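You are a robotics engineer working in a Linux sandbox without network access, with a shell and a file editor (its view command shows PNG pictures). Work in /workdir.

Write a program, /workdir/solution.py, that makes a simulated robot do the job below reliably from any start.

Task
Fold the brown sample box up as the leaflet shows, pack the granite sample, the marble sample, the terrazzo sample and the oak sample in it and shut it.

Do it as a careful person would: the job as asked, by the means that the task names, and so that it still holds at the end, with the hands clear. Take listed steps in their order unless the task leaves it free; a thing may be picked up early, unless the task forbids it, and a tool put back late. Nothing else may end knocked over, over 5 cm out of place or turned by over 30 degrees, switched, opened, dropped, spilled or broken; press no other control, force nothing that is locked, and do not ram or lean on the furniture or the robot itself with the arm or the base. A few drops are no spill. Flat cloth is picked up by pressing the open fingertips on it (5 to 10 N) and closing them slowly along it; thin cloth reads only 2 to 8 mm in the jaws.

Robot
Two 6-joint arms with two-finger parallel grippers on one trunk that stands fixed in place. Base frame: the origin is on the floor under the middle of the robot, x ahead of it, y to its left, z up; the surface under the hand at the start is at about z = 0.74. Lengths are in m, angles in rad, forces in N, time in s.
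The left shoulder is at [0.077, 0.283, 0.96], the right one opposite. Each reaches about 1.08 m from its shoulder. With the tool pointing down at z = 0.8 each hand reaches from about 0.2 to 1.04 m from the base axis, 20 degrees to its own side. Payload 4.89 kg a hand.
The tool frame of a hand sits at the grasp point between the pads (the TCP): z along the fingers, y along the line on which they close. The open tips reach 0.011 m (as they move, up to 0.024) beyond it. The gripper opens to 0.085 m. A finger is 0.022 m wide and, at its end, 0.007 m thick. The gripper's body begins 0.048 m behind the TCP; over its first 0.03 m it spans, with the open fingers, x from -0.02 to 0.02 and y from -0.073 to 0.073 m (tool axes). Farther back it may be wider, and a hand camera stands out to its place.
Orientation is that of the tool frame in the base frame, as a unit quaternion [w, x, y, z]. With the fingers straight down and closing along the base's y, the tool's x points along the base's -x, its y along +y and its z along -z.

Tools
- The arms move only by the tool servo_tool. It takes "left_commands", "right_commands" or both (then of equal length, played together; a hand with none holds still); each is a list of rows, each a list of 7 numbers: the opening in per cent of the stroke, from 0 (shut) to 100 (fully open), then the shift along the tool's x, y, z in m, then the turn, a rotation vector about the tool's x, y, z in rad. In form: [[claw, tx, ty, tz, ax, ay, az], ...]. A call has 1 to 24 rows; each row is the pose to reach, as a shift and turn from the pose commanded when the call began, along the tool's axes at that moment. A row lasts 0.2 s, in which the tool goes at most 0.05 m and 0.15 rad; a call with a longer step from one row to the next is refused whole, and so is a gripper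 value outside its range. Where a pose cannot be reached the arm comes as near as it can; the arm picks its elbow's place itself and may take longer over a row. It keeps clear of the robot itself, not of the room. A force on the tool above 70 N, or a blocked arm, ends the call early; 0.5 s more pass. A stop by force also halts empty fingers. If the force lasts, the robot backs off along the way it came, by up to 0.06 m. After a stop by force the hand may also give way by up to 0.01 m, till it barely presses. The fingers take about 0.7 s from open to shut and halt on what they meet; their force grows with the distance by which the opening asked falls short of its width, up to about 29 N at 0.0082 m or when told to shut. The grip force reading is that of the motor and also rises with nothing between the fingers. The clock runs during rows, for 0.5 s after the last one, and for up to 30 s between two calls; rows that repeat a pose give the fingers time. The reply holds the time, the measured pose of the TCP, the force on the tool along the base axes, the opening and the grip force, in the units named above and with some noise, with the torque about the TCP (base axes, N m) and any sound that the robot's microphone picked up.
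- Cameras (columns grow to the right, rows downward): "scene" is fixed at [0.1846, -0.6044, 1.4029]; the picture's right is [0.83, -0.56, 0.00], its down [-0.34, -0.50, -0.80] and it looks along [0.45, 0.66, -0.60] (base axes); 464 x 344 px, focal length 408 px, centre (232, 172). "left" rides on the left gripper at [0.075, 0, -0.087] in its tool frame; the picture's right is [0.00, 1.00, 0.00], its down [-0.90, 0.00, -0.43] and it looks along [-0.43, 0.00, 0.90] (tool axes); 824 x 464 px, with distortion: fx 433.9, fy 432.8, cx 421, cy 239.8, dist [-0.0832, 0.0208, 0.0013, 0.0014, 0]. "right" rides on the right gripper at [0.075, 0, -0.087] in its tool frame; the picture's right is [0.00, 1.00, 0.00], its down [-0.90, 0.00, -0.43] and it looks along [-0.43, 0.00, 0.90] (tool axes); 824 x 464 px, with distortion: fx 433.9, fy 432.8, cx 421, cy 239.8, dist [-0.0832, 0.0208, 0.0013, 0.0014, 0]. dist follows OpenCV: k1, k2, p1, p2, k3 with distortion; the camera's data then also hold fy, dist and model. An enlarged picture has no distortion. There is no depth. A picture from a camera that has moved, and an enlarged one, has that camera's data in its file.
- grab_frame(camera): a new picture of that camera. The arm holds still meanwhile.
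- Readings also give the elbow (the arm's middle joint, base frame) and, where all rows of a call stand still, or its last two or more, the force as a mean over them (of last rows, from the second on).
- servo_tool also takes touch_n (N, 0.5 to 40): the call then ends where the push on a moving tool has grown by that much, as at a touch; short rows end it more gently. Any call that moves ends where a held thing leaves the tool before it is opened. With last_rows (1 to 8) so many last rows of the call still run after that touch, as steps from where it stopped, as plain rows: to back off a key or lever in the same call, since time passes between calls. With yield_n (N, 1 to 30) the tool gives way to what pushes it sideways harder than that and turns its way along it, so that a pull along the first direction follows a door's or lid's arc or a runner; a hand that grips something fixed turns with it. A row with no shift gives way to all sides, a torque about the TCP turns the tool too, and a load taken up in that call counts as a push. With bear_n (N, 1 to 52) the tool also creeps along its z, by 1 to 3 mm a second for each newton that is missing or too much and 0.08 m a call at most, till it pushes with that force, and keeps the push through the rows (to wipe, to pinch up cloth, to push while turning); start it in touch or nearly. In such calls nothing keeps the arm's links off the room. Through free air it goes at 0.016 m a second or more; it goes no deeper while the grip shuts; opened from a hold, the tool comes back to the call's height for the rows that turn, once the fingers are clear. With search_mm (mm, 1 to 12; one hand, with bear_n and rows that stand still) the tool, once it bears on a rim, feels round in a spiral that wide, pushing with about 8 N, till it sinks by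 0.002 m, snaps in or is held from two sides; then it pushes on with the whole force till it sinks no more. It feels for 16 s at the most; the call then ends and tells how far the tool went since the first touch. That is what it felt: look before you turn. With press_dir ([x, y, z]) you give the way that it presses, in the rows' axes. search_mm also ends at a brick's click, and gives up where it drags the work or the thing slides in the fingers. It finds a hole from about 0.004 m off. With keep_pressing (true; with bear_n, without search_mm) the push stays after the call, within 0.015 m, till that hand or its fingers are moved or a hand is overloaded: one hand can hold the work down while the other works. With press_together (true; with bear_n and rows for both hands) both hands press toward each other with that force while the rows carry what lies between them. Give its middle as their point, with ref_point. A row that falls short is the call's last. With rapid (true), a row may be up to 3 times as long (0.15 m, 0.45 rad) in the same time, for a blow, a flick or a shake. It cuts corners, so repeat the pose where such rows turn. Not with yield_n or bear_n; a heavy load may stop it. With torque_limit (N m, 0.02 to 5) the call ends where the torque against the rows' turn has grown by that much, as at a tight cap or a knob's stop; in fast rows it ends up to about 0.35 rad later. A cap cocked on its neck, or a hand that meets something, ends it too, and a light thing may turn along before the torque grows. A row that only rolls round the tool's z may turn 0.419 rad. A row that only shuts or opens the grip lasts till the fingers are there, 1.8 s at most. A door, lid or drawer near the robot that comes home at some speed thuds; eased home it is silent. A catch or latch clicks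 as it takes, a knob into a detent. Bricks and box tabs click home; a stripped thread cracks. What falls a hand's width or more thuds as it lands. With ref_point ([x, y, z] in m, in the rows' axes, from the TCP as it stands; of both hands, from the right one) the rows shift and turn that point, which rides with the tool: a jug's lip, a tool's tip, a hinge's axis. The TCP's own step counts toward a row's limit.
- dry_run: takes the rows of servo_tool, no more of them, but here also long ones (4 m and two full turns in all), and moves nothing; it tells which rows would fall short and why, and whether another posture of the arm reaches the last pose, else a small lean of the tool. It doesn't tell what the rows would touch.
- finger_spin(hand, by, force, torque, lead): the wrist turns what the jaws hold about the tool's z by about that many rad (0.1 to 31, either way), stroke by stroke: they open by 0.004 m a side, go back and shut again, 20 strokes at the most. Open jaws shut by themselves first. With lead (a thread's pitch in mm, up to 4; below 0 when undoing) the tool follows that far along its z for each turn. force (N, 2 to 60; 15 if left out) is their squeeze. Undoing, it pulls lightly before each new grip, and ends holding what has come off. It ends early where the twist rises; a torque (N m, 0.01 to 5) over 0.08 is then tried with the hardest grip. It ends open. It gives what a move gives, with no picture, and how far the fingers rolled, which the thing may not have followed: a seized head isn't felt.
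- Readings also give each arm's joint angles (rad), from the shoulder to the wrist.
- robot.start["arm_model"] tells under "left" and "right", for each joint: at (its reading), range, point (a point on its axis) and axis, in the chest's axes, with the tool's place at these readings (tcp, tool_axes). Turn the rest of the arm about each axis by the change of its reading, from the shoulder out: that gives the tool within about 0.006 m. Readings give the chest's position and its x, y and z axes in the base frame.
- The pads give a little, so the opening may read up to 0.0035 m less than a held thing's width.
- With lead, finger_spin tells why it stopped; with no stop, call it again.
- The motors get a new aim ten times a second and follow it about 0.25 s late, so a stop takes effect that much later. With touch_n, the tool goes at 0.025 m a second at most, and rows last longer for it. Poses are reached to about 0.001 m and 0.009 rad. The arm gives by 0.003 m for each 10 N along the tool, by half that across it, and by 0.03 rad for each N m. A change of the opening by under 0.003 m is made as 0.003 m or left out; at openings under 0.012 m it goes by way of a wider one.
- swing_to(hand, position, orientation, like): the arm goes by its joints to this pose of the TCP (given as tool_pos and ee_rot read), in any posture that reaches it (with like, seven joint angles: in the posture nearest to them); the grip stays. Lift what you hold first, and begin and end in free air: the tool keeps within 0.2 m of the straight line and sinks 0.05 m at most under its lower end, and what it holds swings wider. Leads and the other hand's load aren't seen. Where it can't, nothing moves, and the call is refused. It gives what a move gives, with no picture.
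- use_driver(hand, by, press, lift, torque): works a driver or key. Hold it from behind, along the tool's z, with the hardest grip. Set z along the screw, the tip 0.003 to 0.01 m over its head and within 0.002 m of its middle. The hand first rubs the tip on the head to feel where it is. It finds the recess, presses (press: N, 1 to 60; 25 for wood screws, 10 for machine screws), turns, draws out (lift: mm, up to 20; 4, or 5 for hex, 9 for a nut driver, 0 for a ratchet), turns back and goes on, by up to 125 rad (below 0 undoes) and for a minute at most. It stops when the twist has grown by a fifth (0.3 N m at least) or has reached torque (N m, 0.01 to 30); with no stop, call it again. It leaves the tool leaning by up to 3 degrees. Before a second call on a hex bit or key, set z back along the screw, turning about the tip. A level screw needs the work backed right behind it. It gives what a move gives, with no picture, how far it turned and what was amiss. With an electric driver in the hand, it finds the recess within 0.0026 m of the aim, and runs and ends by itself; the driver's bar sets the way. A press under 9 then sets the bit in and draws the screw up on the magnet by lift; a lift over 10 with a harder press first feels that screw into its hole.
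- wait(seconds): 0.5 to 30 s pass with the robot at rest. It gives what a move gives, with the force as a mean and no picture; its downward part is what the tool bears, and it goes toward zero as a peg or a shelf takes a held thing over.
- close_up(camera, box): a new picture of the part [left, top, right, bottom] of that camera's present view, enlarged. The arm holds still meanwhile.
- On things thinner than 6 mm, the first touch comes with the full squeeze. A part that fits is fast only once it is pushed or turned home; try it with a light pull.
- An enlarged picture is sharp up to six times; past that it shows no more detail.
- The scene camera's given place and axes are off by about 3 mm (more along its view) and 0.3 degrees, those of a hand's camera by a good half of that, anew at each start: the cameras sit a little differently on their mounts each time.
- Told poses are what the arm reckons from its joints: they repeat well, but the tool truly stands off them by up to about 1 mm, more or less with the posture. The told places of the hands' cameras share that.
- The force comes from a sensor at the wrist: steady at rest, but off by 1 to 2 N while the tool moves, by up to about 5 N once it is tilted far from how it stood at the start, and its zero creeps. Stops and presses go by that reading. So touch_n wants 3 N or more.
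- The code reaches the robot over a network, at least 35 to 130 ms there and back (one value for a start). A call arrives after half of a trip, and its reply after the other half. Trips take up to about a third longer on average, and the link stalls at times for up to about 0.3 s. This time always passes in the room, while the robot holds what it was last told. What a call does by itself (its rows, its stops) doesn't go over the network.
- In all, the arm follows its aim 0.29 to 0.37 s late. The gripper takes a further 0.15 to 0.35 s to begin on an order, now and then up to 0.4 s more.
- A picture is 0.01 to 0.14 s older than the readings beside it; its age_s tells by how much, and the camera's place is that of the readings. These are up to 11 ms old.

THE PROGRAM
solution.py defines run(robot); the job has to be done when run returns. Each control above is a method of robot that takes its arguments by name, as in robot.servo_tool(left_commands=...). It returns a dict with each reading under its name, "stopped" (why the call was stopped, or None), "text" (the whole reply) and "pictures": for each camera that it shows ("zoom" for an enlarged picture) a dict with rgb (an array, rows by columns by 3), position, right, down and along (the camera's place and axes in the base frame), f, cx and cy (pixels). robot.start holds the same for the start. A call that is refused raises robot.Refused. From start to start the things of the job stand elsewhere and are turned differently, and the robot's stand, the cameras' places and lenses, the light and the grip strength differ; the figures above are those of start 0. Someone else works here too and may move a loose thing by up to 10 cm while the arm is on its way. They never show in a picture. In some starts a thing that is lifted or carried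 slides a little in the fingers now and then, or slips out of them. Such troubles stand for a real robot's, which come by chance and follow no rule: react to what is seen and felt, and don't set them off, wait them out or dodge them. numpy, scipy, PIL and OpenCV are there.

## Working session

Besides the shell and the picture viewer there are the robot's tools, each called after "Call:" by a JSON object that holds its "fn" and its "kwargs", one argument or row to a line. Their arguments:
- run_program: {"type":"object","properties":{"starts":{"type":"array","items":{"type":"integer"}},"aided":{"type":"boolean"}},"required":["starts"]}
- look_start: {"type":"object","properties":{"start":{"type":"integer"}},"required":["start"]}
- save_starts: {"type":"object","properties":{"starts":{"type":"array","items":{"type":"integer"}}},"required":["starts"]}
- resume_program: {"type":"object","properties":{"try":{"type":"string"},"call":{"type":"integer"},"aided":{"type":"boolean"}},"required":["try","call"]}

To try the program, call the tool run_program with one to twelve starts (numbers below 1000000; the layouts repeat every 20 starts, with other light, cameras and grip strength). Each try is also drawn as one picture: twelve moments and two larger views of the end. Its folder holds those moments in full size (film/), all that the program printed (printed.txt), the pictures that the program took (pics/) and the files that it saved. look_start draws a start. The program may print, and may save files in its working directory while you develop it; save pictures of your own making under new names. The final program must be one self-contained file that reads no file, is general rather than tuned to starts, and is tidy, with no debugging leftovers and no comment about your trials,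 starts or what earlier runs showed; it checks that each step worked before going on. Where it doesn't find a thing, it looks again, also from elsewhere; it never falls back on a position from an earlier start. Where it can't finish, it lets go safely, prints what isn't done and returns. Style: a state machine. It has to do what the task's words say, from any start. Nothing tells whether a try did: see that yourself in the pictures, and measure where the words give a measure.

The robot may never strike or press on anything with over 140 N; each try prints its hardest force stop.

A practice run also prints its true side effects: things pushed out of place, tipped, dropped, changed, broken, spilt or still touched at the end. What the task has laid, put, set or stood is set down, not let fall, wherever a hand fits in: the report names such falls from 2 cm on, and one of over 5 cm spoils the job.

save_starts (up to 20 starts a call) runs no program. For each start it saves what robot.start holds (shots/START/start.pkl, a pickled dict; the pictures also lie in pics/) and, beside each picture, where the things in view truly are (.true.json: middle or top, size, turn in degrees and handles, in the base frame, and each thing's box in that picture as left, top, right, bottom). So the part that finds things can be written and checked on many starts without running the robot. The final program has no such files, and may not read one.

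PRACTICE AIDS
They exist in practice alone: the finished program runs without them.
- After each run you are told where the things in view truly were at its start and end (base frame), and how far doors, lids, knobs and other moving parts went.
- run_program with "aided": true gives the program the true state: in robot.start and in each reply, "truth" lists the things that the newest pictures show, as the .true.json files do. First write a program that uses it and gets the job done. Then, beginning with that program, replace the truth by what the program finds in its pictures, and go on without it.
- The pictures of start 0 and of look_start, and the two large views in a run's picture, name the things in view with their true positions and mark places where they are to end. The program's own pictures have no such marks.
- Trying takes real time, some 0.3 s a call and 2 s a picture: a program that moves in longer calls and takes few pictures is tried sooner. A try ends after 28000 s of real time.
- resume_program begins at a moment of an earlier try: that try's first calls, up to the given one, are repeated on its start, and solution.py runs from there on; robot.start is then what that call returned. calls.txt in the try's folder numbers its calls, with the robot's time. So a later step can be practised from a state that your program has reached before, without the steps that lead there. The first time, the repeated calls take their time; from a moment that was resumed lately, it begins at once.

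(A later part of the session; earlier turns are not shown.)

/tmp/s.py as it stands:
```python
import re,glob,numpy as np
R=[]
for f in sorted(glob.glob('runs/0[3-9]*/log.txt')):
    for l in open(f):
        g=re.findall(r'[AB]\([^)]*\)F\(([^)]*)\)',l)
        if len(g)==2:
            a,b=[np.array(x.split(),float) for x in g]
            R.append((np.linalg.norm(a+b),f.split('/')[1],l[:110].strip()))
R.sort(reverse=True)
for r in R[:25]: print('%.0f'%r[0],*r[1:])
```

```bash
cd /workdir; cat src/e_job.py; cat dev/ex_trouble.py
```

```text
    # ---- packing

    def grasp_pose(self, place, width, flip, height=0, gap=None):
        """The jaws span that side of a sample at a place, with the camera to the one or the other end."""
        across = U if width == SAMPLE[0] else V
        return place.pose(Z * (3 + height), pointing(-Z, flip * np.cross(across, Z)), tip(width), gap)

    def carry_way(self, grasp, drop, height, detour):
        """From a grasp up to that height, by the detour's points and round with the wrist, to above the slot."""
        spots = [grasp.point] + [self.box.to_base(point) for point in detour] + [drop.point]
        shares = [0] + [0.5] * len(detour) + [1]
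        return [Pose(vec(*spot[:2], grasp.point[2] + height), between(grasp, drop, share).axes, grasp.gap)
                for spot, share in zip(spots, shares)]

    def plan_carry(self, sample, slot):
        """The lowest way on which a hand can take a sample to a slot, well clear of the leaflet if may be; or None."""
        goal, width = self.sight.in_slot(slot), slot.width
        obstacles = self.sight.obstacles(but=sample, with_box=True)
        if obstacles.query(sample_points(goal))[0].min() < 3.5:
            return None
        place = self.box.from_base(sample.origin)
        detours = [[]] + [[vec(u, place[1], 0), vec(u, 40, 0)] for u in (175, 205, -190) if place[1] > 60]

        def room(hand, way, obstacles, load=None):
            starts = {hand: way[:1], self.other(hand): [self.parking(self.other(hand))]}
            return self.rig.margin({hand: way}, obstacles, load, starts)

        def flips(hand, place, opening, height, enough):
            ways = {flip: [self.grasp_pose(place, width, flip, z, width + opening) for z in (90, height)]
                    for flip in (1, -1)}
            return [flip for flip, way in ways.items() if room(hand, way, obstacles) > enough]

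        for hand in sorted(self.rig.hands, key=lambda h: -self.own(h) @ place):
            takes, puts = flips(hand, sample, 18, 0, 2), flips(hand, goal, 8, 8, 0)
            for berth in (24, 12, 0):
                grown = self.sight.obstacles(sample, True, berth)
                for height, detour, take, put in product((80, 110, 150, 200, 250), detours, takes, puts):
                    grasp, drop = self.grasp_pose(sample, width, take, gap=width), self.grasp_pose(goal, width, put, 65)
                    way = self.carry_way(grasp, drop, height, detour) + [drop]
                    twist = np.linalg.norm(turn_between(grasp.axes, drop.axes))
                    if twist < 150 and room(hand, way, grown, sample_balls(width)) > 6:
                        return Carry(hand, take, put, height, detour)
        return None

    def parking(self, hand):
        return self.box.pose(vec(-60, 0, 290) + 300 * self.own(hand), gap=0)

    def pack(self):
        self.look(COVER)
        self.find_samples()
        loose, packed = self.sight.loose, self.sight.packed
        if not loose or len(packed) == len(SAMPLE_NAMES):
            return self.tuck_wings
        vacant = [slot for slot in SLOTS if slot not in packed and (not slot.layer or slot._replace(layer=0) in packed)]
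        strays = [sample for sample in loose if sample.origin[2] > TABLE]  # they have fallen into the box
        for slot, sample in product(vacant, strays or sorted(loose, key=lambda s: SAMPLE_NAMES.index(loose[s]))):
            plan = self.plan_carry(sample, slot)
            if plan:
                self.carry(sample, slot, plan)
                return self.pack
        if not strays:
            raise Snag("no sample can be taken to the box")
        u, v, _ = self.box.from_base(strays[0].origin)
        packed[Slot(u, v, 0, 0, strays[0].heading - self.box.heading)] = loose.pop(strays[0])
        return self.pack

    def take_sample(self, hand, sample, width, flip):
        """Look at a sample from close by and grip it."""
        idle = self.other(hand)
        self.travel({hand: self.grasp_pose(sample, width, flip, 90, 85), idle: self.parking(idle)})
        seen = self.sight.inspect(self.sight.take(hand), sample)
        twist = (seen.heading - sample.heading + 90) % 180 - 90 if seen else 90
        if abs(twist) > 15 or seen.distance(sample) > 12:
            raise Snag("the sample is not where it was")
        place = Place(seen.x, seen.y, sample.heading + twist, height=seen.origin[2] - TABLE)
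        hand.move(self.grasp_pose(place, width, flip, 30, width + 18))
        hand.approach(self.grasp_pose(place, width, flip))
        hand.set_gap(0)
        if abs(hand.gap - width) > 4:
            raise Snag("the sample is not between the fingers")
        return self.sight.loose.pop(seen)

    def set_down(self, hand, goal):
        """Lower the sample till it rests, which is early if it has slid in the fingers."""
        hand.tare()
        for newtons in (5, 8):
            hand.move(goal._replace(point=goal.point - Z * 5, gap=None), step=6, touch=newtons, carrying=True)
            if hand.pose.point[2] < goal.point[2] + 14:
                return
        raise Snag("something is in the sample's way")

    def carry(self, sample, slot, plan):
        hand = plan.hand
        name = self.take_sample(hand, sample, slot.width, plan.take)
        grasp, drop = hand.aim, self.grasp_pose(self.sight.in_slot(slot), slot.width, plan.put)
        way = self.carry_way(grasp, drop, plan.height, plan.detour)
        try:
            hand.move(*way, drop._replace(point=drop.point + Z * 65), step=30, dwell=1, carrying=True)
            self.set_down(hand, drop)
        except Snag:
            self.rig.wait(1)
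            if hand.gap > slot.width / 2:  # still held: back to where it lay
                passed = np.argmin([np.linalg.norm(pose.point[:2] - hand.aim.point[:2]) for pose in way])
                raised = hand.shifted(Z * (way[0].point[2] - hand.aim.point[2]))
                hand.move(raised, *way[passed::-1], step=30, carrying=True)
                self.set_down(hand, grasp)
            raise
        hand.set_gap(hand.gap + 8)
        hand.move(self.nudge(hand, Z * 70), step=25)
        self.sight.packed[slot] = name

    # ---- leaflet step 8: shutting

    def wing_spot(self, s, back, lid, out=0, height=0):
        """Where a finger holds a wing tucked in, or that far outside and above it."""
        hinge, along, inward = lid_axes(back, lid)
        return hinge + 120 * along + 21 * inward + s * U * (82 + out) + Z * height

    def push_pose(self, s, lean, tilt, *station):
        """A corner of the shut fingers lies on a wing."""
        axes = pointing(-swing(swing(Z, -V, tilt), s * U, lean), -U)
        return self.box.pose(self.wing_spot(s, *station), axes, tip() + vec(11 * s, 7, 0), 0)

    def hook_pose(self, s, lean, *station, gap=40):
        """The open jaws lie round the lid's edge: one finger on a wing, the other behind the lid."""
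        tilt = np.interp(sum(station[:2]), [60, 150], [0.55 * lean - 35, 10])
        outward = swing(s * U, swing(V, Z, tilt), 30)
        axes = pointing(-swing(swing(Z, -V, tilt), outward, lean), -s * outward)
        return self.box.pose(self.wing_spot(s, *station), axes, tip(gap) + vec(11 * s, -gap / 2, 0), gap)

    def tuck_ways(self, option, *stations):
        s, lean, *push = option
        return {self.rear: [self.hook_pose(s, lean, *station) for station in stations],
                self.front: [self.push_pose(-s, *push, *station) for station in stations]}

    def tuck_wings(self):
        """Push both wings in and bring the lid over, till the side walls hold them."""
        self.look(COVER + WINGS)
        back, lid = self.folds["back"], self.folds["lid"]
        if back + lid > 130:
            return self.tuck_flap if min(self.folds[wing] for wing in WINGS) > 75 else self.reopen
        onward = [p for p in ((55, 27), (68, 31), (80, 36), (89, 42), (91, 50), (91, 63, 1.5)) if p[0] > back + 5]
        above, beside, leave = (back, lid, 40, 90), (back, lid, 40), [(91, 61, 11, 5), (91, 61, 25, 60)]

        def room(option):
            whole = self.tuck_ways(option, above, beside, (back, lid), *onward, *leave)
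            return self.rig.margin(whole, self.sight.obstacles(), starts=self.tuck_ways(option, above))

        option, _ = self.choose(TUCKS, room, enough=12)
        self.snagged[option] += 1  # should the lid spring open again, another way comes first
        self.travel({hand: way[0] for hand, way in self.tuck_ways(option, above).items()})
        self.rig.move(self.tuck_ways(option, beside), step=20, dwell=1)
        for hand in self.rig.hands:
            hand.tare()
        self.rig.move(self.tuck_ways(option, (back, lid)), step=5, dwell=1)
        self.rig.move(self.tuck_ways(option, *onward), step=8, dwell=1)
        self.rig.move(self.tuck_ways(option, *leave), step=10)
        self.folds.update(dict.fromkeys(WINGS, 88), back=90, lid=61)
        return self.tuck_wings

    def flap_hook_pose(self, lid, flap, height=0):
        """The open jaws lie round the flap's hinge: one finger on the flap, the other on the lid."""
        hinge, along, inward = lid_axes(90, lid)
        _, v, z = on_panel(hinge + LID * along, along, inward, flap, 15) + height * swing(Z, -V, 32)
        return self.roll_pose(0, -1, v, z, 32, 23)

    def tuck_flap(self):
        """Back the box with one hand; with the other, lower the lid and guide the flap in behind the front wall."""
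        self.look(COVER + WINGS + ["flap"])
        back, lid, flap = (self.folds[name] for name in COVER + ["flap"])
        if back + lid < 130:
            return self.tuck_wings
        if back + lid > 165 and flap < 78:
            return self.reopen
        if back + lid > 169.5:
            return self.press_lid
        hand, backer, lid = self.front, self.rear, back + lid - 90

        def behind(v, z):
            return self.box.pose(vec(0, v, z), leaning(V, 15, V), tip() - 11 * U, 0)

        self.travel({backer: behind(108, 90), hand: self.flap_hook_pose(lid, flap, 60)})
        backer.approach(behind(104, 38))
        backer.move(behind(WALL_V, 38), step=4)
        hand.approach(self.flap_hook_pose(lid, flap, 18))
        path = [(lid, flap), (max(lid, 68), flap), (max(lid, 68), 120), (78, 117), (83, 102)]
        hand.move(*[self.flap_hook_pose(*p) for p in path], step=3, dwell=1)
        hand.move(self.flap_hook_pose(83, 102, 20), self.flap_hook_pose(83, 102, 60), step=10)
        backer.move(self.nudge(backer, 15 * V), self.nudge(backer, 20 * V + Z * 60), step=15)
        self.folds.update(back=89, lid=83, flap=94)
        return self.tuck_flap

    def press_lid(self):
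        """Press the lid down, and look whether it stays flush with the rim."""
        hand, spot = self.front, vec(0, -55, 0)
        self.travel({hand: self.pin_pose(hand, spot, 110)})
        hand.tare()
        hand.move(self.pin_pose(hand, spot, RIM - 0.5), step=4, dwell=1, touch=12)
        self.rig.wait(CREEP)
        hand.move(self.nudge(hand, Z * 20), step=10)
        self.folds.update(back=88, lid=91, flap=89)
        self.look(COVER + ["flap"])
        shut = self.folds["back"] + self.folds["lid"] > 176.5 and self.folds["flap"] > 78
        return None if shut else self.tuck_flap

    def reopen(self):
        """A wing or the flap has stayed outside: lift the lid by the flap till it springs open."""
        hand, axes = self.front, leaning(-V, 55, -U)

        def under(v, z):
            return self.box.pose(vec(0, v, z), axes, tip_edge(axes, V), 0)

        self.travel({hand: under(-150, 70)})
        hand.approach(under(-150, 28), under(-125, 28))
        hand.move(under(-91, 28), under(-91, 58), under(-80, 80), under(-58, 124), under(-14, 175), step=8)
        hand.move(under(-80, 190), step=20)
        self.folds.update(dict.fromkeys(WINGS, 62), back=46, lid=38, flap=55)
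        return self.fold_wings


def run(robot):
    Job(robot).run()

MAXSNAG=14; EXTRA=7
PLANS={0:dict(box=['raise_sides','roll_front','fold_flap'],drop={0:0.0,3:0.6},move=[2]),
       1:dict(box=['fold_ears','raise_lid','pack'],drop={1:1.0,4:0.85},move=[0]),
       2:dict(box=['raise_front','fold_wings','tuck_wings'],drop={0:0.4,2:0.75},move=[4])}
_init=Job.__init__
def init(self,robot):
    _init(self,robot); self.todo=None; self.nc=0; self.home=None
Job.__init__=init
def plan(self):
    if self.todo is None:
        k=int(np.argmin([np.hypot(self.box.x-x*1000,self.box.y-y*1000) for x,y in WHERE])); self.todo={a:b.copy() for a,b in PLANS[k%3].items()}; self.home=self.box.origin.copy(); print('PLAN',k,self.todo)
    return self.todo
_look=Job.look
def look(self,panels=(),hands=None):
    _look(self,panels,hands); f=[x.function for x in inspect.stack(0)[1:4] if x.function!='look'][0]
    if hands is None and f in plan(self)['box']:
        self.todo['box'].remove(f); ob=self.sight.obstacles(); flat=box_points(self.box,self.folds,15); hand=self.front
        def merit(s):
            o=self.box.origin+s
            return min(ob.query(flat+s)[0].min()-20,o[0]-self.sight.table_edge-150,665-o[0],110-np.linalg.norm(o-self.home),15)+0.1*np.linalg.norm(s)
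        s=max((r*swing(U,V,a) for r in(40,65,90) for a in range(0,360,15)),key=merit); print('SHOVE',f,s,merit(s))
        was=hand.aim; spot=vec(0,45,0) if not self.sight.packed else vec(55,-60,0); h=CARD
        if self.sight.packed: spot=vec(0,-33,0); h=CARD+20
        self.travel({hand:self.pin_pose(hand,spot,70+h)}); hand.approach(self.pin_pose(hand,spot,h+7)); hand.move(self.pin_pose(hand,spot,h-6),step=5,dwell=1)
        hand.move(hand.shifted(s*1.1),step=6,dwell=1); self.unpin(hand); self.travel({hand:was})
Job.look=look
_carry=Job.carry
def carry(self,sample,slot,pl):
    k=self.nc; self.nc+=1; t=plan(self); hand=pl.hand
    if k in t['move']:
        p=Place(sample.x-55,sample.y+np.sign(sample.y)*60,sample.heading+20); self.sight.loose[p]=self.sight.loose.pop(sample); sample=p; print('MOVED',p.x,p.y)
    if k in t['drop']:
        def move(*way,**how):
            if not how.get('carrying'): return Hand.move(hand,*way,**how)
            del hand.move; steps=[s[hand] for s in interpolate({hand:hand.aim},{hand:way},15,5)]; i=3+int(t['drop'][k]*(len(steps)-4))
            hand.move(*steps[:i+1],step=30); print('DROP',self.box.where(hand.aim))
            hand.set_gap(slot.width+8); hand.set_gap(0); raise Snag('the held thing left the tool')
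        hand.move=move
    try: _carry(self,sample,slot,pl)
    finally: hand.__dict__.pop('move',None)
Job.carry=carry
```

```bash
cd /workdir; cat src/b_vision.py
```

```text
# ------------------------------------------------------------------ seeing

def pick(image, pixels):
    """The values of an image at a table of pixels; 0 outside it."""
    table = np.float32(pixels).reshape(-1, *pixels.shape[-2:])
    return cv2.remap(image, table, None, cv2.INTER_LINEAR).reshape(pixels.shape[:-1] + image.shape[2:])


def vote(value, width):
    """Evidence from -1 (surely not) to 1 (surely so)."""
    return np.float32(np.clip(value / width, -1, 1))


class Camera:
    """What has been learnt of a hand's camera."""

    def __init__(self):
        self.offset = np.zeros(7)  # shift and turn on its mount, and the pixels by which blur swells things
        self.cast, self.gain = None, 1.0


class View:
    """A picture freed of distortion, with the hues of its pixels.

    red is -0.25 on the green table and 0 on card and grey things; warm is 0.3 on card
    and 0 on the table and grey things; light is 0 on the table.
    """

    HUES = vec([0.9, 0.43], [-1.33, 0.47], [0.43, -0.9])

    def __init__(self, picture, camera, arms):
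        self.camera = camera
        self.position = np.array(picture["position"]) * 1000
        self.axes = Rotation.from_matrix(np.array([picture[k] for k in ("right", "down", "along")]).T).as_matrix()
        f, cx, cy = (picture[k] for k in ("f", "cx", "cy"))
        self.focal, self.centre, self.shape = 0.94 * f, vec(cx, cy), picture["rgb"].shape[:2]
        lens = vec([f, 0, cx], [0, picture.get("fy", f), cy], [0, 0, 1])
        pinhole = vec([self.focal, 0, cx], [0, self.focal, cy], [0, 0, 1])
        distortion = vec(*picture.get("dist", [0] * 5))
        source, _ = cv2.initUndistortRectifyMap(lens, distortion, None, pinhole, self.shape[::-1], cv2.CV_32FC2)
        light = np.log(cv2.GaussianBlur(np.float32(picture["rgb"]), (0, 0), 0.8) + 4)
        hue = np.float32(light @ self.HUES)
        if camera.cast is None:
            table = hue[..., 0] < np.percentile(hue[..., 0], (5, 90)).mean()
            camera.cast = np.float32([np.median(hue[~table, 0]), np.median(hue[table, 1])])
        self.red, self.warm = np.moveaxis(pick((hue - camera.cast) * camera.gain, source), 2, 0)
        self.light = pick(light[..., 1], source)
        self.clear = np.uint8(pick(np.ones(self.shape), source) > 0.999)
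        for ball in arms:
            depth = (ball[:3] - self.position) @ self.axes[:, 2]
            if depth > ball[3] + 15:
                centre = tuple(map(int, self.project(ball[:3])))
                cv2.circle(self.clear, centre, int(self.focal * (1.15 * ball[3] + 1) / depth + 4), 0, -1)
        self.thing = vote(self.red + 0.095, 0.07) * self.clear
        self.light -= np.median(self.light[self.thing <= np.percentile(self.thing, 10)])
        lit = cv2.dilate(self.light, np.ones((5, 5))) > -0.75
        warmth = self.warm - np.interp(self.light, [0, 0.3], [0.16, 0.12])
        self.card = vote(warmth, 0.07) * self.clear * (lit & (self.red < 0.09))

    def project(self, points):
        shift, twist = self.camera.offset[:3], self.camera.offset[3:6]
        local = (points - self.position - self.axes @ shift) @ (self.axes @ turn(twist))
        return self.centre + self.focal * local[..., :2] / np.maximum(local[..., 2:], 10)

    def hulls(self, solids):
        """The pixels of the corners of convex solids, and for each solid the corners round its outline."""
        pixels, ends = self.project(np.vstack(solids)), np.cumsum([0] + [len(solid) for solid in solids])
        return pixels, [a + cv2.convexHull(np.float32(pixels[a:b]), returnPoints=False)[:, 0]
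                        for a, b in zip(ends, ends[1:])]

    def cover(self, solids):
        """The mask of the pixels that solids cover."""
        pixels, hulls = self.hulls(solids)
        mask = np.zeros(self.shape, np.uint8)
        for hull in hulls:
            cv2.fillConvexPoly(mask, np.int32(pixels[hull] * 16), 1, shift=4)
        return mask

    def match(self, solids, layer, reach):
        """Look across the solids' outline for the layer's nearest edge, every few pixels.

        Gives a function that tells by how many pixels such solids miss the edges found,
        and the number of places where an edge should have shown.
        """
        pixels, hulls = self.hulls(solids)
        marks = [(a, b, (i + 0.5) / count) for hull in hulls for a, b in zip(hull, np.roll(hull, -1))
                 for count in [min(80, int(np.linalg.norm(pixels[b] - pixels[a]) / 5))] for i in range(count)]
        a, b, share = (np.array(column) for column in zip(*marks or [(0, 1, 0)]))
        along = pixels[b] - pixels[a]
        spots = pixels[a] + along * share[:, None]
        normals = along[:, ::-1] * vec(1, -1) / (np.linalg.norm(along, axis=1, keepdims=True) + 1e-9)
        steps = np.arange(-reach - 3, reach + 4)
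        across = spots[:, None] + normals[:, None] * steps[:, None]
        profile = pick(layer, across)
        due = ~pick(self.cover(solids), across)[:, reach + 5:reach + 9].any(1) & profile[:, [reach, reach + 6]].all(1)
        window = np.lib.stride_tricks.sliding_window_view(profile, 8, axis=1)
        inner, outer = window[..., 3], window[..., 4]
        edge = (inner > 0) & (outer <= 0) & (window[..., :3].mean(2) > 0.5) & (window[..., 5:].mean(2) < -0.5)
        offsets = np.where(edge, steps[3:-4] + inner / (abs(inner - outer) + 1e-9), np.inf)
        offset = offsets[np.arange(len(spots)), np.abs(offsets).argmin(1)]
        keep = due & np.isfinite(offset)
        a, b, share, normals = a[keep], b[keep], share[keep, None], normals[keep]
        found = spots[keep] + normals * offset[keep, None]

        def misses(moved):
            corners = self.project(np.vstack(moved))
            return ((corners[a] * (1 - share) + corners[b] * share - found) * normals).sum(1) + self.camera.offset[6]

        return misses, due.sum()


def fit_outline(layers, solids_of, guess, spread, reaches=(14, 10, 7, 5, 3, 3)):
    """Adjust values, within about their spread, till the outline of their solids lies on the edges in the views.

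    Gives the values and, for each view, at how many places the outline fits and at how many it should.
    """
    change = np.zeros(len(guess))
    for reach in reaches:
        matches = [view.match(solids_of(guess + change * spread), layer, reach) for view, layer in layers.items()]

        def misses(at):
            solids = solids_of(guess + at * spread)
            return np.concatenate([miss(solids) for miss, _ in matches])

        now = misses(change)
        slopes = np.array([misses(change + 0.01 * e) - now for e in np.eye(len(guess))]) / 0.01
        weights = 0.15 / (1 + (now / (0.35 * reach)) ** 2)
        change -= np.linalg.solve(slopes * weights @ slopes.T + np.eye(len(guess)), slopes @ (weights * now) + change)
    solids = solids_of(guess + change * spread)
    return guess + change * spread, np.array([((np.abs(miss(solids)) < 2.2).sum(), due) for miss, due in matches])


class Sight:
    """What is known of the box, the samples, the leaflet behind them and the table's edge."""

    def __init__(self, rig):
        self.rig = rig
        self.cameras = {hand: Camera() for hand in rig.hands}
        self.box = None
        self.folds = dict.fromkeys(CREASES, 0)
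        self.loose, self.packed = {}, {}  # the samples' names, by their places and by their slots
        self.leaflet = np.zeros((0, 3))
        self.table_edge = 0

    def take(self, hand):
        picture = self.rig.robot.grab_frame(camera=hand.name)["pictures"][hand.name]
        other, = (h for h in self.rig.hands if h is not hand)
        arms = np.vstack([placed(gripper_balls(hand.gap), hand.pose.axes, hand.pose.point),
                          other.arm.balls(other.joints, other.pose)])
        return View(picture, self.cameras[hand], arms)

    # ---- the box

    def search_box(self, views, centre, span, step, turns):
        """The place, on a grid and with one of these (heading, sense), where the box covers most card."""
        steps = np.arange(-span, span + 1, step)
        grid = np.array([(centre[0] + x, centre[1] + y, 0) for x, y in product(steps, steps)])
        layers = {view: cv2.blur(view.card, (step // 2 + 1,) * 2) for view in views}
        found = []
        for heading, sense in turns:
            points = grid[:, None] + box_points(Place(0, 0, heading, sense), self.folds, 35)
            scores = sum(pick(layer, view.project(points)).sum(1) for view, layer in layers.items())
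            found.append((scores.max(), *grid[scores.argmax(), :2], heading, sense))
        return Place(*max(found)[1:])

    def relocate(self, views, span, twist):
        for span, step, twist, pace in ((span, 15, twist, 7), (16, 4, 6, 1.5)):
            turns = [(self.box.heading + t, self.box.sense) for t in np.arange(-twist, twist + 1, pace)]
            self.box = self.search_box(views, self.box.origin, span, step, turns)

    def scan_folds(self, views, panels, expected):
        """Try each of these folds at all angles, alone and against the next, for the box that covers most card."""
        def score(folds):
            solids = box_solids(self.box, folds)
            covered = sum((view.card[::3, ::3] * view.cover(solids)[::3, ::3]).sum() for view in views)
            return covered - 1.5 * sum(min(abs(folds[name] - expected[name]), 30) for name in panels)

        for name in reversed(panels):
            children = [child for child in panels if BLANK[child].parent == name]
            trials = [self.folds]
            for angle, against in product(range(0, 100, 6), [[]] + [children] * bool(children)):
                bent = {child: np.clip(self.folds[child] + self.folds[name] - angle, 0, 105) for child in against}
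                trials.append({**self.folds, name: angle, **bent})
            self.folds = max(trials, key=score)

    def fit_box(self, views, panels=(), cameras=()):
        """Measure the box's place, these folds and the mounts of these cameras; tell how well each view fits."""
        def solids_of(values):
            for camera, offset in zip(cameras, values[3 + len(CREASES):].reshape(-1, 7)):
                camera.offset = offset
            return box_solids(Place(*values[:3], self.box.sense), dict(zip(CREASES, values[3:])))

        angles = [self.folds[name] for name in CREASES]
        guess = np.r_[self.box.x, self.box.y, self.box.heading, angles, np.zeros(7 * len(cameras))]
        slack = [8 if name in panels else 3 if self.folds[name] > 5 else 0.5 for name in CREASES]
        spread = np.r_[10, 10, 4, slack, [1.2, 1.2, 2, 0.15, 0.15, 0.15, 1] * len(cameras)]
        values, counts = fit_outline({view: view.card for view in views}, solids_of, guess, spread)
        self.box = Place(*values[:3], self.box.sense)
        self.folds.update({name: angle for name, angle in zip(CREASES, values[3:]) if name in panels})
        return (counts[:, 0] + 1) / (counts[:, 1] + 8)

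    def find_blank(self, views):
        """Find the flat blank, whichever way round it lies; tell whether it was found."""
        found = []
        for sense in (1, -1):
            self.box = self.search_box(views, (560, 0), 300, 20, product(range(-90, 91, 9), [sense]))
            self.relocate(views, 15, 7)
            found.append((self.fit_box(views), self.box))
        fit, self.box = max(found, key=lambda trial: trial[0].sum())
        return fit.max() > 0.6

    def calibrate(self, views):
        """True the cameras' mounts and colours on the flat blank; tell whether all views agree."""
        if self.fit_box(views, cameras=list(self.cameras.values())).min() < 0.45:
            return False
        for camera in self.cameras.values():
            card = [view.warm[view.cover(box_solids(self.box, self.folds)) & view.clear > 0]
                    for view in views if view.camera is camera]
            camera.gain *= 0.28 / float(np.median(np.concatenate(card)))
        return True

    def follow(self, views, panels):
        """Measure the box anew, wherever near it has got to; tell whether it was found."""
        box, folds = self.box, self.folds
        found = [(0.65, box, folds)]
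        for span, first, enough in ((0, panels, 0.9), (0, (), 0.75), (135, panels, 0)):
            self.box, self.folds = box, dict(folds)
            if span:
                self.relocate(views, span, 42)
            fit = self.fit_box(views, first)
            for _ in range(2 if panels else 0):
                self.scan_folds(views, panels, folds)
                fit = self.fit_box(views, panels)
            found.append((fit.mean(), self.box, self.folds))
            if max(trial[0] for trial in found) > enough:
                break
        _, self.box, self.folds = max(found, key=lambda trial: trial[0])
        return self.box is not box

    # ---- the samples, the leaflet and the table

    def in_slot(self, slot):
        x, y, _ = self.box.to_base(vec(slot.u, slot.v, 0))
        return Place(x, y, self.box.heading + slot.heading, height=CARD + slot.layer * SAMPLE[2])

    def sample_layers(self, views):
        """Where each view shows something that is neither the table nor the box."""
        layers = {}
        for view in views:
            box = cv2.dilate(view.cover(box_solids(self.box, self.folds)), np.ones((9, 9)))
            odd = np.maximum.reduce([0.14 - view.warm, view.red - 0.1, view.warm + view.red - 0.42])
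            layers[view] = np.minimum(view.thing, np.where(box, vote(odd, 0.05), 1)) * view.clear
        return layers

    @staticmethod
    def chart(layers, points):
        """The mean of what the views tell of these points."""
        told = np.array([pick(layer, view.project(points)) for view, layer in layers.items()])
        return told.sum(0) / np.maximum(1, np.abs(told).sum(0))

    def fit_sample(self, layers, spot):
        """The place of a sample near a spot, and how well it stands out in the best view, up to 1."""
        height = CARD if np.abs(self.box.from_base(spot)[:2]).max() < WALL_V else 0

        def solids_of(values):  # polished sides mirror the table, so not all of their depth may show
            return sample_solids(Place(*values[:3], height=height), np.clip(values[3], 1, SAMPLE[2]))

        def contrast(place):
            shown = []
            for view, layer in layers.items():
                pixels, (hull,) = view.hulls(sample_solids(place))
                ring = np.linspace(pixels[hull], pixels[np.roll(hull, 1)], 8, endpoint=False).reshape(-1, 2)
                ring += 0.16 * (ring - pixels.mean(0))
                top = view.project(sample_points(place, share=0.9))
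                shown.append((np.sign(pick(layer, top)).mean() - np.sign(pick(layer, ring)).mean()) / 2)
            return np.mean(shown) / 10 + max(shown) * 0.9

        def fitted(x, y, heading):
            values, _ = fit_outline(layers, solids_of, vec(x, y, heading, 14), vec(10, 10, 25, 4), (24, 14, 8, 5, 3))
            return Place(*values[:3], height=height)

        rough, _ = best([fitted(*spot[:2], heading) for heading in range(0, 180, 30)], contrast, enough=1)
        place = fitted(rough.x, rough.y, rough.heading)
        return place, contrast(place)

    @staticmethod
    def name_sample(views, place):
        """Tell a sample by its hue; of the grey ones, granite is the dark and speckled one."""
        votes = Counter()
        for view in views:
            pixels = view.project(sample_points(place, share=0.7))
            shown = pick(view.thing, pixels) > 0
            if not shown.any():
                continue
            red, warm, light = (pick(layer, pixels)[shown] for layer in (view.red, view.warm, view.light))
            red, warm = np.median(red), np.median(warm)
            if red + warm > 0.13:
                votes["oak" if warm > 3 * red else "terrazzo"] += 2 * shown.mean()  # glare makes any of them grey
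            else:
                speckle = np.ptp(np.percentile(light, (16, 84))) / 2
                votes["granite" if np.median(light) < speckle else "marble"] += shown.mean()
        return max(SAMPLE_NAMES, key=votes.__getitem__)

    def spot_samples(self, views):
        """Forget the samples that are seen to be gone, and note those that show in these views."""
        layers = self.sample_layers(views)
        raised = [solid for solid in box_solids(self.box, self.folds) if solid[:, 2].max() > TABLE + 15]
        unhidden = {view: layer * (1 - view.cover(raised)) if raised else layer for view, layer in layers.items()}

        def gone(place):
            return self.chart(unhidden, sample_points(place, share=0.7)).mean() < -0.5

        self.loose = {place: name for place, name in self.loose.items() if not gone(place)}
        self.packed = {slot: name for slot, name in self.packed.items() if not gone(self.in_slot(slot))}
        for (view, layer), slot in product(layers.items(), self.packed):
            layer[view.cover(sample_solids(self.in_slot(slot))) > 0] = -1
        grid = np.dstack(np.meshgrid(np.arange(200, 1050, 4), np.arange(-680, 680, 4), [TABLE + 12], indexing="ij"))
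        radius = np.hypot(*np.mgrid[-14:15, -14:15]) * 4
        disc, ring = radius < 23, abs(radius - 50) < 5
        score = cv2.filter2D(self.chart(layers, grid), -1, disc / disc.sum() - ring / ring.sum())
        while score.max() > 1.1:
            spot = grid[np.unravel_index(score.argmax(), score.shape)]
            score[np.linalg.norm(grid - spot, axis=2) < 45] = 0
            patch = sample_points(Place(*spot[:2], 0), 0.6)
            showing = sorted(views, key=lambda view: -pick(layers[view], view.project(patch)).mean())
            place, contrast = self.fit_sample({view: layers[view] for view in showing[:3]}, spot)
            name = self.name_sample(showing[:3], place)
            if contrast > 0.78 and self.is_news(place, name):
                self.loose = {p: n for p, n in self.loose.items() if p.distance(place) > 40} | {place: name}

    def is_news(self, place, name):
        """Whether a sample's place differs from the known ones, and is not just a shaded corner of the box."""
        if place.origin[2] > TABLE:
            reach = np.abs(self.box.from_base(sample_points(place))[:, :2]).max()
            if reach > SIDE_U + 2 or name in self.loose.values():
                return False
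        return all(place.distance(known) > 15 for known in self.loose)

    def inspect(self, view, sample):
        """Measure a sample from close by. Gives its place, or None if it is not there."""
        name = self.loose.pop(sample)
        place, contrast = self.fit_sample(self.sample_layers([view]), sample.origin)
        if contrast < 0.6:
            return None
        self.loose[place] = name
        return place

    def find_leaflet(self, views):
        """Find the line where the table gives way to the leaflet, and stand its leaning sheet on that."""
        layers = self.sample_layers(views)
        grid = np.dstack(np.meshgrid(np.arange(500, 1020, 3), np.arange(-600, 600, 3), [TABLE], indexing="ij"))
        before, on, behind = (self.chart(layers, grid + shift * U) for shift in (-5, 0, 90))
        foot = grid[(before < -0.5) & (on > 0) & (behind > -0.3)]
        normals = np.array([swing(U, V, angle) for angle in np.arange(-45, 45, 0.5)])
        depths = foot @ normals.T
        support = (np.abs(depths[:, None] - depths[None, ::5]) < 3).sum(0)
        if support.max(initial=0) < 50:
            return
        point, way = np.unravel_index(support.argmax(), support.shape)
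        line = foot[::5][point] + np.outer(np.arange(-450, 451, 6), np.cross(Z, normals[way]))
        stretch, _ = ndimage.label(self.chart(layers, line + 12 * normals[way]) > -0.6)
        line = line[ndimage.binary_dilation(stretch == stretch[len(line) // 2], iterations=2)]
        self.leaflet = np.vstack([line + rise * swing(Z, normals[way], LEAFLET_LEAN) for rise in range(0, 320, 8)])

    def find_table_edge(self, views):
        """Find how far ahead of the robot the table begins."""
        grid = np.dstack(np.meshgrid(np.arange(200, 700, 2), np.arange(-400, 401, 10), [TABLE], indexing="ij"))
        table = self.chart({view: view.thing for view in views}, grid) < -0.5
        self.table_edge = grid[np.argmax(table.mean(1) > 0.2), 0, 0]

    def obstacles(self, but=None, with_box=False, berth=0):
        """A tree of the points that the arms have to keep clear of, with the leaflet grown by a berth."""
        points = [self.leaflet] + [self.leaflet + berth * unit(way) for way in (-U, V - U, -V - U, V, -V) if berth]
        points += [sample_points(place, level) for place in self.loose if place is not but for level in (0.3, 1)]
        if with_box:
            points += [box_points(self.box, self.folds)] + [sample_points(self.in_slot(slot)) for slot in self.packed]
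        return cKDTree(np.vstack(points))
```

```bash
cd /workdir; python3 dev/build.py final; wc -l solution.py; grep -n "open(\|pickle\|truth\|PLANS\|inspect\.stack" solution.py; awk 'length>120' solution.py | wc -l; python3 -m pyflakes solution.py 2>/dev/null | head; cp solution.py /workdir/dev/final_v1.py; cat dev/sum.sh
```

```text
1657 solution.py
1641:    def reopen(self):
0
#!/bin/bash
# sum.sh RUN [starts]
r=$1; shift
for d in $(if [ $# -gt 0 ]; then for n in $@; do echo runs/${r}_start$n; done; else ls -d runs/${r}_start*; fi); do echo "== $d"; grep -h "^[a-zQ]\|!\|BAD\|LOST" $d/log.txt | grep -v "click, click\|roll_front.*held thing" | cut -c1-300; done
```

Call:
{"fn": "run_program", "kwargs": {
  "starts": [260,261,262,263,264,265,266,267,268,269,270,271],
  "aided": false
}}

```text
start 260: the program ran to its end; ended at 896 s after 445 calls; force stops 0; side effects: none; picture: runs/064_start260/film.png
truly, at the start (base frame, m): brown sample box middle [0.505, 0.07, 0.741], turned 8.0 degrees; granite sample middle [0.524, 0.444, 0.75], turned -103.0 degrees; brown sample box inside top [0.504, 0.071, 0.743], turned 8.0 degrees; marble sample middle [0.788, 0.309, 0.75], turned -105.0 degrees; terrazzo sample middle [0.727, 0.045, 0.75], turned 84.0 degrees; oak sample middle [0.809, -0.258, 0.75], turned -23.0 degrees; brown sample box right lid wing middle [0.578, 0.303, 0.741], turned to 0.0 degrees (shut 90.0, open 0.0); brown sample box lid flap middle [0.459, 0.385, 0.741], turned to 0.0 degrees (shut 90.0, open 0.0); brown sample box lid middle [0.474, 0.285, 0.741], turned to 0.0 degrees (shut 90.0, open 0.0); brown sample box right back ear middle [0.604, 0.196, 0.741], turned to 0.0 degrees (shut 90.0, open 0.0);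 brown sample box right front ear middle [0.635, -0.025, 0.741], turned to -0.0 degrees (shut 90.0, open 0.0); brown sample box inner wall middle [0.528, -0.095, 0.741], turned to -0.0 degrees (shut 90.0, open 0.0); brown sample box wall top middle [0.524, -0.068, 0.741], turned to -0.0 degrees (shut 90.0, open 0.0); brown sample box back wall middle [0.489, 0.18, 0.741], turned to -0.0 degrees (shut 90.0, open 0.0); brown sample box left lid wing middle [0.368, 0.273, 0.741], turned to 0.0 degrees (shut 90.0, open 0.0); brown sample box front wall middle [0.52, -0.041, 0.741], turned to -0.0 degrees (shut 90.0, open 0.0)
truly, at the end (base frame, m): brown sample box middle [0.518, 0.069, 0.741], turned 9.0 degrees; brown sample box wall top middle [0.532, -0.013, 0.79], turned to 93.2 degrees (shut 90.0, open 0.0); brown sample box left back ear middle [0.442, 0.141, 0.766], turned to 89.5 degrees (shut 90.0, open 0.0); brown sample box left front ear middle [0.47, -0.023, 0.766], turned to 89.6 degrees (shut 90.0, open 0.0); brown sample box lid flap middle [0.53, -0.006, 0.771], turned to 88.6 degrees (shut 90.0, open 0.0); brown sample box back wall middle [0.504, 0.155, 0.766], turned to 88.6 degrees (shut 90.0, open 0.0); brown sample box lid middle [0.517, 0.075, 0.791], turned to 91.3 degrees (shut 90.0, open 0.0); brown sample box front wall middle [0.532, -0.017, 0.766], turned to 89.4 degrees (shut 90.0, open 0.0); brown sample box inner wall middle [0.531, -0.01, 0.766], turned to 86.0 degrees (shut 90.0, open 0.0); brown sample box left lid wing middle [0.431, 0.058, 0.772], turned to 87.8 degrees (shut 90.0, open 0.0); brown sample box left side middle [0.428, 0.054, 0.766], turned to 89.5 degrees (shut 90.0, open 0.0); brown sample box right lid wing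 middle [0.605, 0.086, 0.772], turned to 87.8 degrees (shut 90.0, open 0.0); brown sample box right side middle [0.609, 0.084, 0.766], turned to 89.5 degrees (shut 90.0, open 0.0)
truly, parts that move: brown sample box right lid wing turns from 90 (shut) to 0 (open) degrees: 0 at the start, 0 to 107.8 on the way, 87.8 at the end; brown sample box lid flap turns from 90 (shut) to 0 (open) degrees: 0 at the start, 0 to 107.5 on the way, 88.6 at the end; brown sample box lid turns from 90 (shut) to 0 (open) degrees: 0 at the start, -0.9 to 91.3 on the way, 91.3 at the end; brown sample box right back ear turns from 90 (shut) to 0 (open) degrees: 0 at the start, -0.2 to 151.6 on the way, 89.5 at the end; brown sample box right front ear turns from 90 (shut) to 0 (open) degrees: -0 at the start, -0 to 153.2 on the way, 89.6 at the end; brown sample box inner wall turns from 90 (shut) to 0 (open) degrees: -0 at the start, -0 to 121.4 on the way, 86 at the end; brown sample box wall top turns from 90 (shut) to 0 (open) degrees: -0 at the start, -0 to 94.9 on the way, 93.2 at the end; brown sample box back wall turns from 90 (shut) to 0 (open) degrees: -0 at the start, -1.6 to 90.5 on the way, 88.6 at the end

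start 261: the program ran to its end; ended at 893 s after 452 calls; force stops 0; side effects: none; picture: runs/064_start261/film.png
truly, at the start (base frame, m): brown sample box middle [0.496, 0.032, 0.741], turned -19.0 degrees; granite sample middle [0.506, 0.425, 0.75], turned 98.0 degrees; brown sample box inside top [0.496, 0.034, 0.743], turned -19.0 degrees; marble sample middle [0.755, 0.33, 0.75], turned 178.0 degrees; terrazzo sample middle [0.578, -0.289, 0.75], turned -79.0 degrees; oak sample middle [0.593, -0.39, 0.75], turned -126.0 degrees; brown sample box lid middle [0.565, 0.238, 0.741], turned to 0.0 degrees (shut 90.0, open 0.0); brown sample box lid flap middle [0.598, 0.334, 0.741], turned to 0.0 degrees (shut 90.0, open 0.0); brown sample box right lid wing middle [0.667, 0.207, 0.741], turned to 0.0 degrees (shut 90.0, open 0.0); brown sample box left lid wing middle [0.466, 0.275, 0.741], turned to 0.0 degrees (shut 90.0, open 0.0); brown sample box back wall middle [0.531, 0.137, 0.741], turned to -0.0 degrees (shut 90.0, open 0.0); brown sample box right back ear middle [0.641, 0.1, 0.741], turned to 0.0 degrees (shut 90.0, open 0.0); brown sample box right front ear middle [0.569, -0.112, 0.741], turned to -0.0 degrees (shut 90.0, open 0.0); brown sample box left back ear middle [0.421, 0.174, 0.741], turned to 0.0 degrees (shut 90.0, open 0.0); brown sample box inner wall middle [0.442, -0.126, 0.741], turned to 0.0 degrees (shut 90.0, open 0.0); leaflet middle [0.892, -0.039, 0.873], turned -75.0 degrees
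truly, at the end (base frame, m): brown sample box middle [0.505, 0.025, 0.741], turned -17.0 degrees; brown sample box wall top middle [0.481, -0.055, 0.79], turned to 92.5 degrees (shut 90.0, open 0.0); brown sample box left back ear middle [0.467, 0.124, 0.766], turned to 89.5 degrees (shut 90.0, open 0.0); brown sample box left front ear middle [0.421, -0.036, 0.766], turned to 89.6 degrees (shut 90.0, open 0.0); brown sample box lid flap middle [0.483, -0.047, 0.771], turned to 89.1 degrees (shut 90.0, open 0.0); brown sample box back wall middle [0.53, 0.109, 0.766], turned to 89.1 degrees (shut 90.0, open 0.0); brown sample box lid middle [0.506, 0.031, 0.791], turned to 90.8 degrees (shut 90.0, open 0.0); brown sample box front wall middle [0.48, -0.058, 0.766], turned to 89.4 degrees (shut 90.0, open 0.0); brown sample box inner wall middle [0.482, -0.051, 0.766], turned to 86.7 degrees (shut 90.0, open 0.0); brown sample box left lid wing middle [0.421, 0.053, 0.772], turned to 87.8 degrees (shut 90.0, open 0.0); brown sample box left side middle [0.417, 0.052, 0.766], turned to 89.6 degrees (shut 90.0, open 0.0); brown sample box right lid wing middle [0.589, 0.002, 0.772], turned to 87.8 degrees (shut 90.0, open 0.0); brown sample box right side middle [0.593, -0.001, 0.766], turned to 89.4 degrees (shut 90.0, open 0.0)
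truly, parts that move: brown sample box lid turns from 90 (shut) to 0 (open) degrees: 0 at the start, -1 to 90.8 on the way, 90.8 at the end; brown sample box lid flap turns from 90 (shut) to 0 (open) degrees: 0 at the start, 0 to 110.5 on the way, 89.1 at the end; brown sample box right lid wing turns from 90 (shut) to 0 (open) degrees: 0 at the start, -0.6 to 107.1 on the way, 87.8 at the end; brown sample box left lid wing turns from 90 (shut) to 0 (open) degrees: 0 at the start, -0.9 to 107.9 on the way, 87.8 at the end; brown sample box back wall turns from 90 (shut) to 0 (open) degrees: -0 at the start, -1.2 to 90.5 on the way, 89.1 at the end; brown sample box right back ear turns from 90 (shut) to 0 (open) degrees: 0 at the start, -0.2 to 152.4 on the way, 89.7 at the end; brown sample box right front ear turns from 90 (shut) to 0 (open) degrees: -0 at the start, -0 to 153.2 on the way, 89.6 at the end; brown sample box left back ear turns from 90 (shut) to 0 (open) degrees: 0 at the start, -0.6 to 150 on the way, 89.5 at the end

start 262: the program ran to its end; ended at 925 s after 469 calls; force stops 0; side effects: none; picture: runs/064_start262/film.png
truly, at the start (base frame, m): brown sample box middle [0.639, 0.069, 0.741], turned -7.0 degrees; granite sample middle [0.89, 0.255, 0.75], turned 39.0 degrees; brown sample box inside top [0.64, 0.071, 0.743], turned -7.0 degrees; marble sample middle [0.704, 0.469, 0.75], turned -118.0 degrees; terrazzo sample middle [0.87, -0.113, 0.75], turned -143.0 degrees; oak sample middle [0.733, -0.385, 0.75], turned -162.0 degrees; brown sample box inner wall middle [0.619, -0.096, 0.741], turned to 0.0 degrees (shut 90.0, open 0.0); brown sample box wall top middle [0.622, -0.069, 0.741], turned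 to -0.0 degrees (shut 90.0, open 0.0); brown sample box right front ear middle [0.741, -0.057, 0.741], turned to -0.0 degrees (shut 90.0, open 0.0); brown sample box front wall middle [0.626, -0.041, 0.741], turned to -0.0 degrees (shut 90.0, open 0.0); brown sample box left lid wing middle [0.561, 0.301, 0.741], turned to 0.0 degrees (shut 90.0, open 0.0); brown sample box lid flap middle [0.679, 0.386, 0.741], turned to 0.0 degrees (shut 90.0, open 0.0); brown sample box lid middle [0.666, 0.285, 0.741], turned to 0.0 degrees (shut 90.0, open 0.0); brown sample box left front ear middle [0.51, -0.028, 0.741], turned to -0.0 degrees (shut 90.0, open 0.0); brown sample box left back ear middle [0.538, 0.193, 0.741], turned to 0.0 degrees (shut 90.0, open 0.0); brown sample box back wall middle [0.653, 0.18, 0.741], turned to -0.0 degrees (shut 90.0, open 0.0)
truly, at the end (base frame, m): brown sample box middle [0.668, 0.066, 0.741], turned -7.0 degrees; brown sample box wall top middle [0.658, -0.016, 0.79], turned to 92.7 degrees (shut 90.0, open 0.0); brown sample box left front ear middle [0.596, -0.008, 0.766], turned to 89.6 degrees (shut 90.0, open 0.0); brown sample box left back ear middle [0.616, 0.157, 0.766], turned to 89.6 degrees (shut 90.0, open 0.0); brown sample box lid flap middle [0.659, -0.009, 0.769], turned to 89.0 degrees (shut 90.0, open 0.0); brown sample box front wall middle [0.657, -0.02, 0.766], turned to 89.4 degrees (shut 90.0, open 0.0); brown sample box back wall middle [0.68, 0.152, 0.766], turned to 89.5 degrees (shut 90.0, open 0.0); brown sample box inner wall middle [0.658, -0.013, 0.766], turned to 86.5 degrees (shut 90.0, open 0.0); brown sample box lid middle [0.669, 0.072, 0.79], turned to 91.1 degrees (shut 90.0, open 0.0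); brown sample box left lid wing middle [0.582, 0.08, 0.771], turned to 87.8 degrees (shut 90.0, open 0.0); brown sample box left side middle [0.578, 0.078, 0.766], turned to 89.9 degrees (shut 90.0, open 0.0); brown sample box right lid wing middle [0.756, 0.057, 0.771], turned to 87.8 degrees (shut 90.0, open 0.0); brown sample box right side middle [0.759, 0.055, 0.766], turned to 89.5 degrees (shut 90.0, open 0.0)
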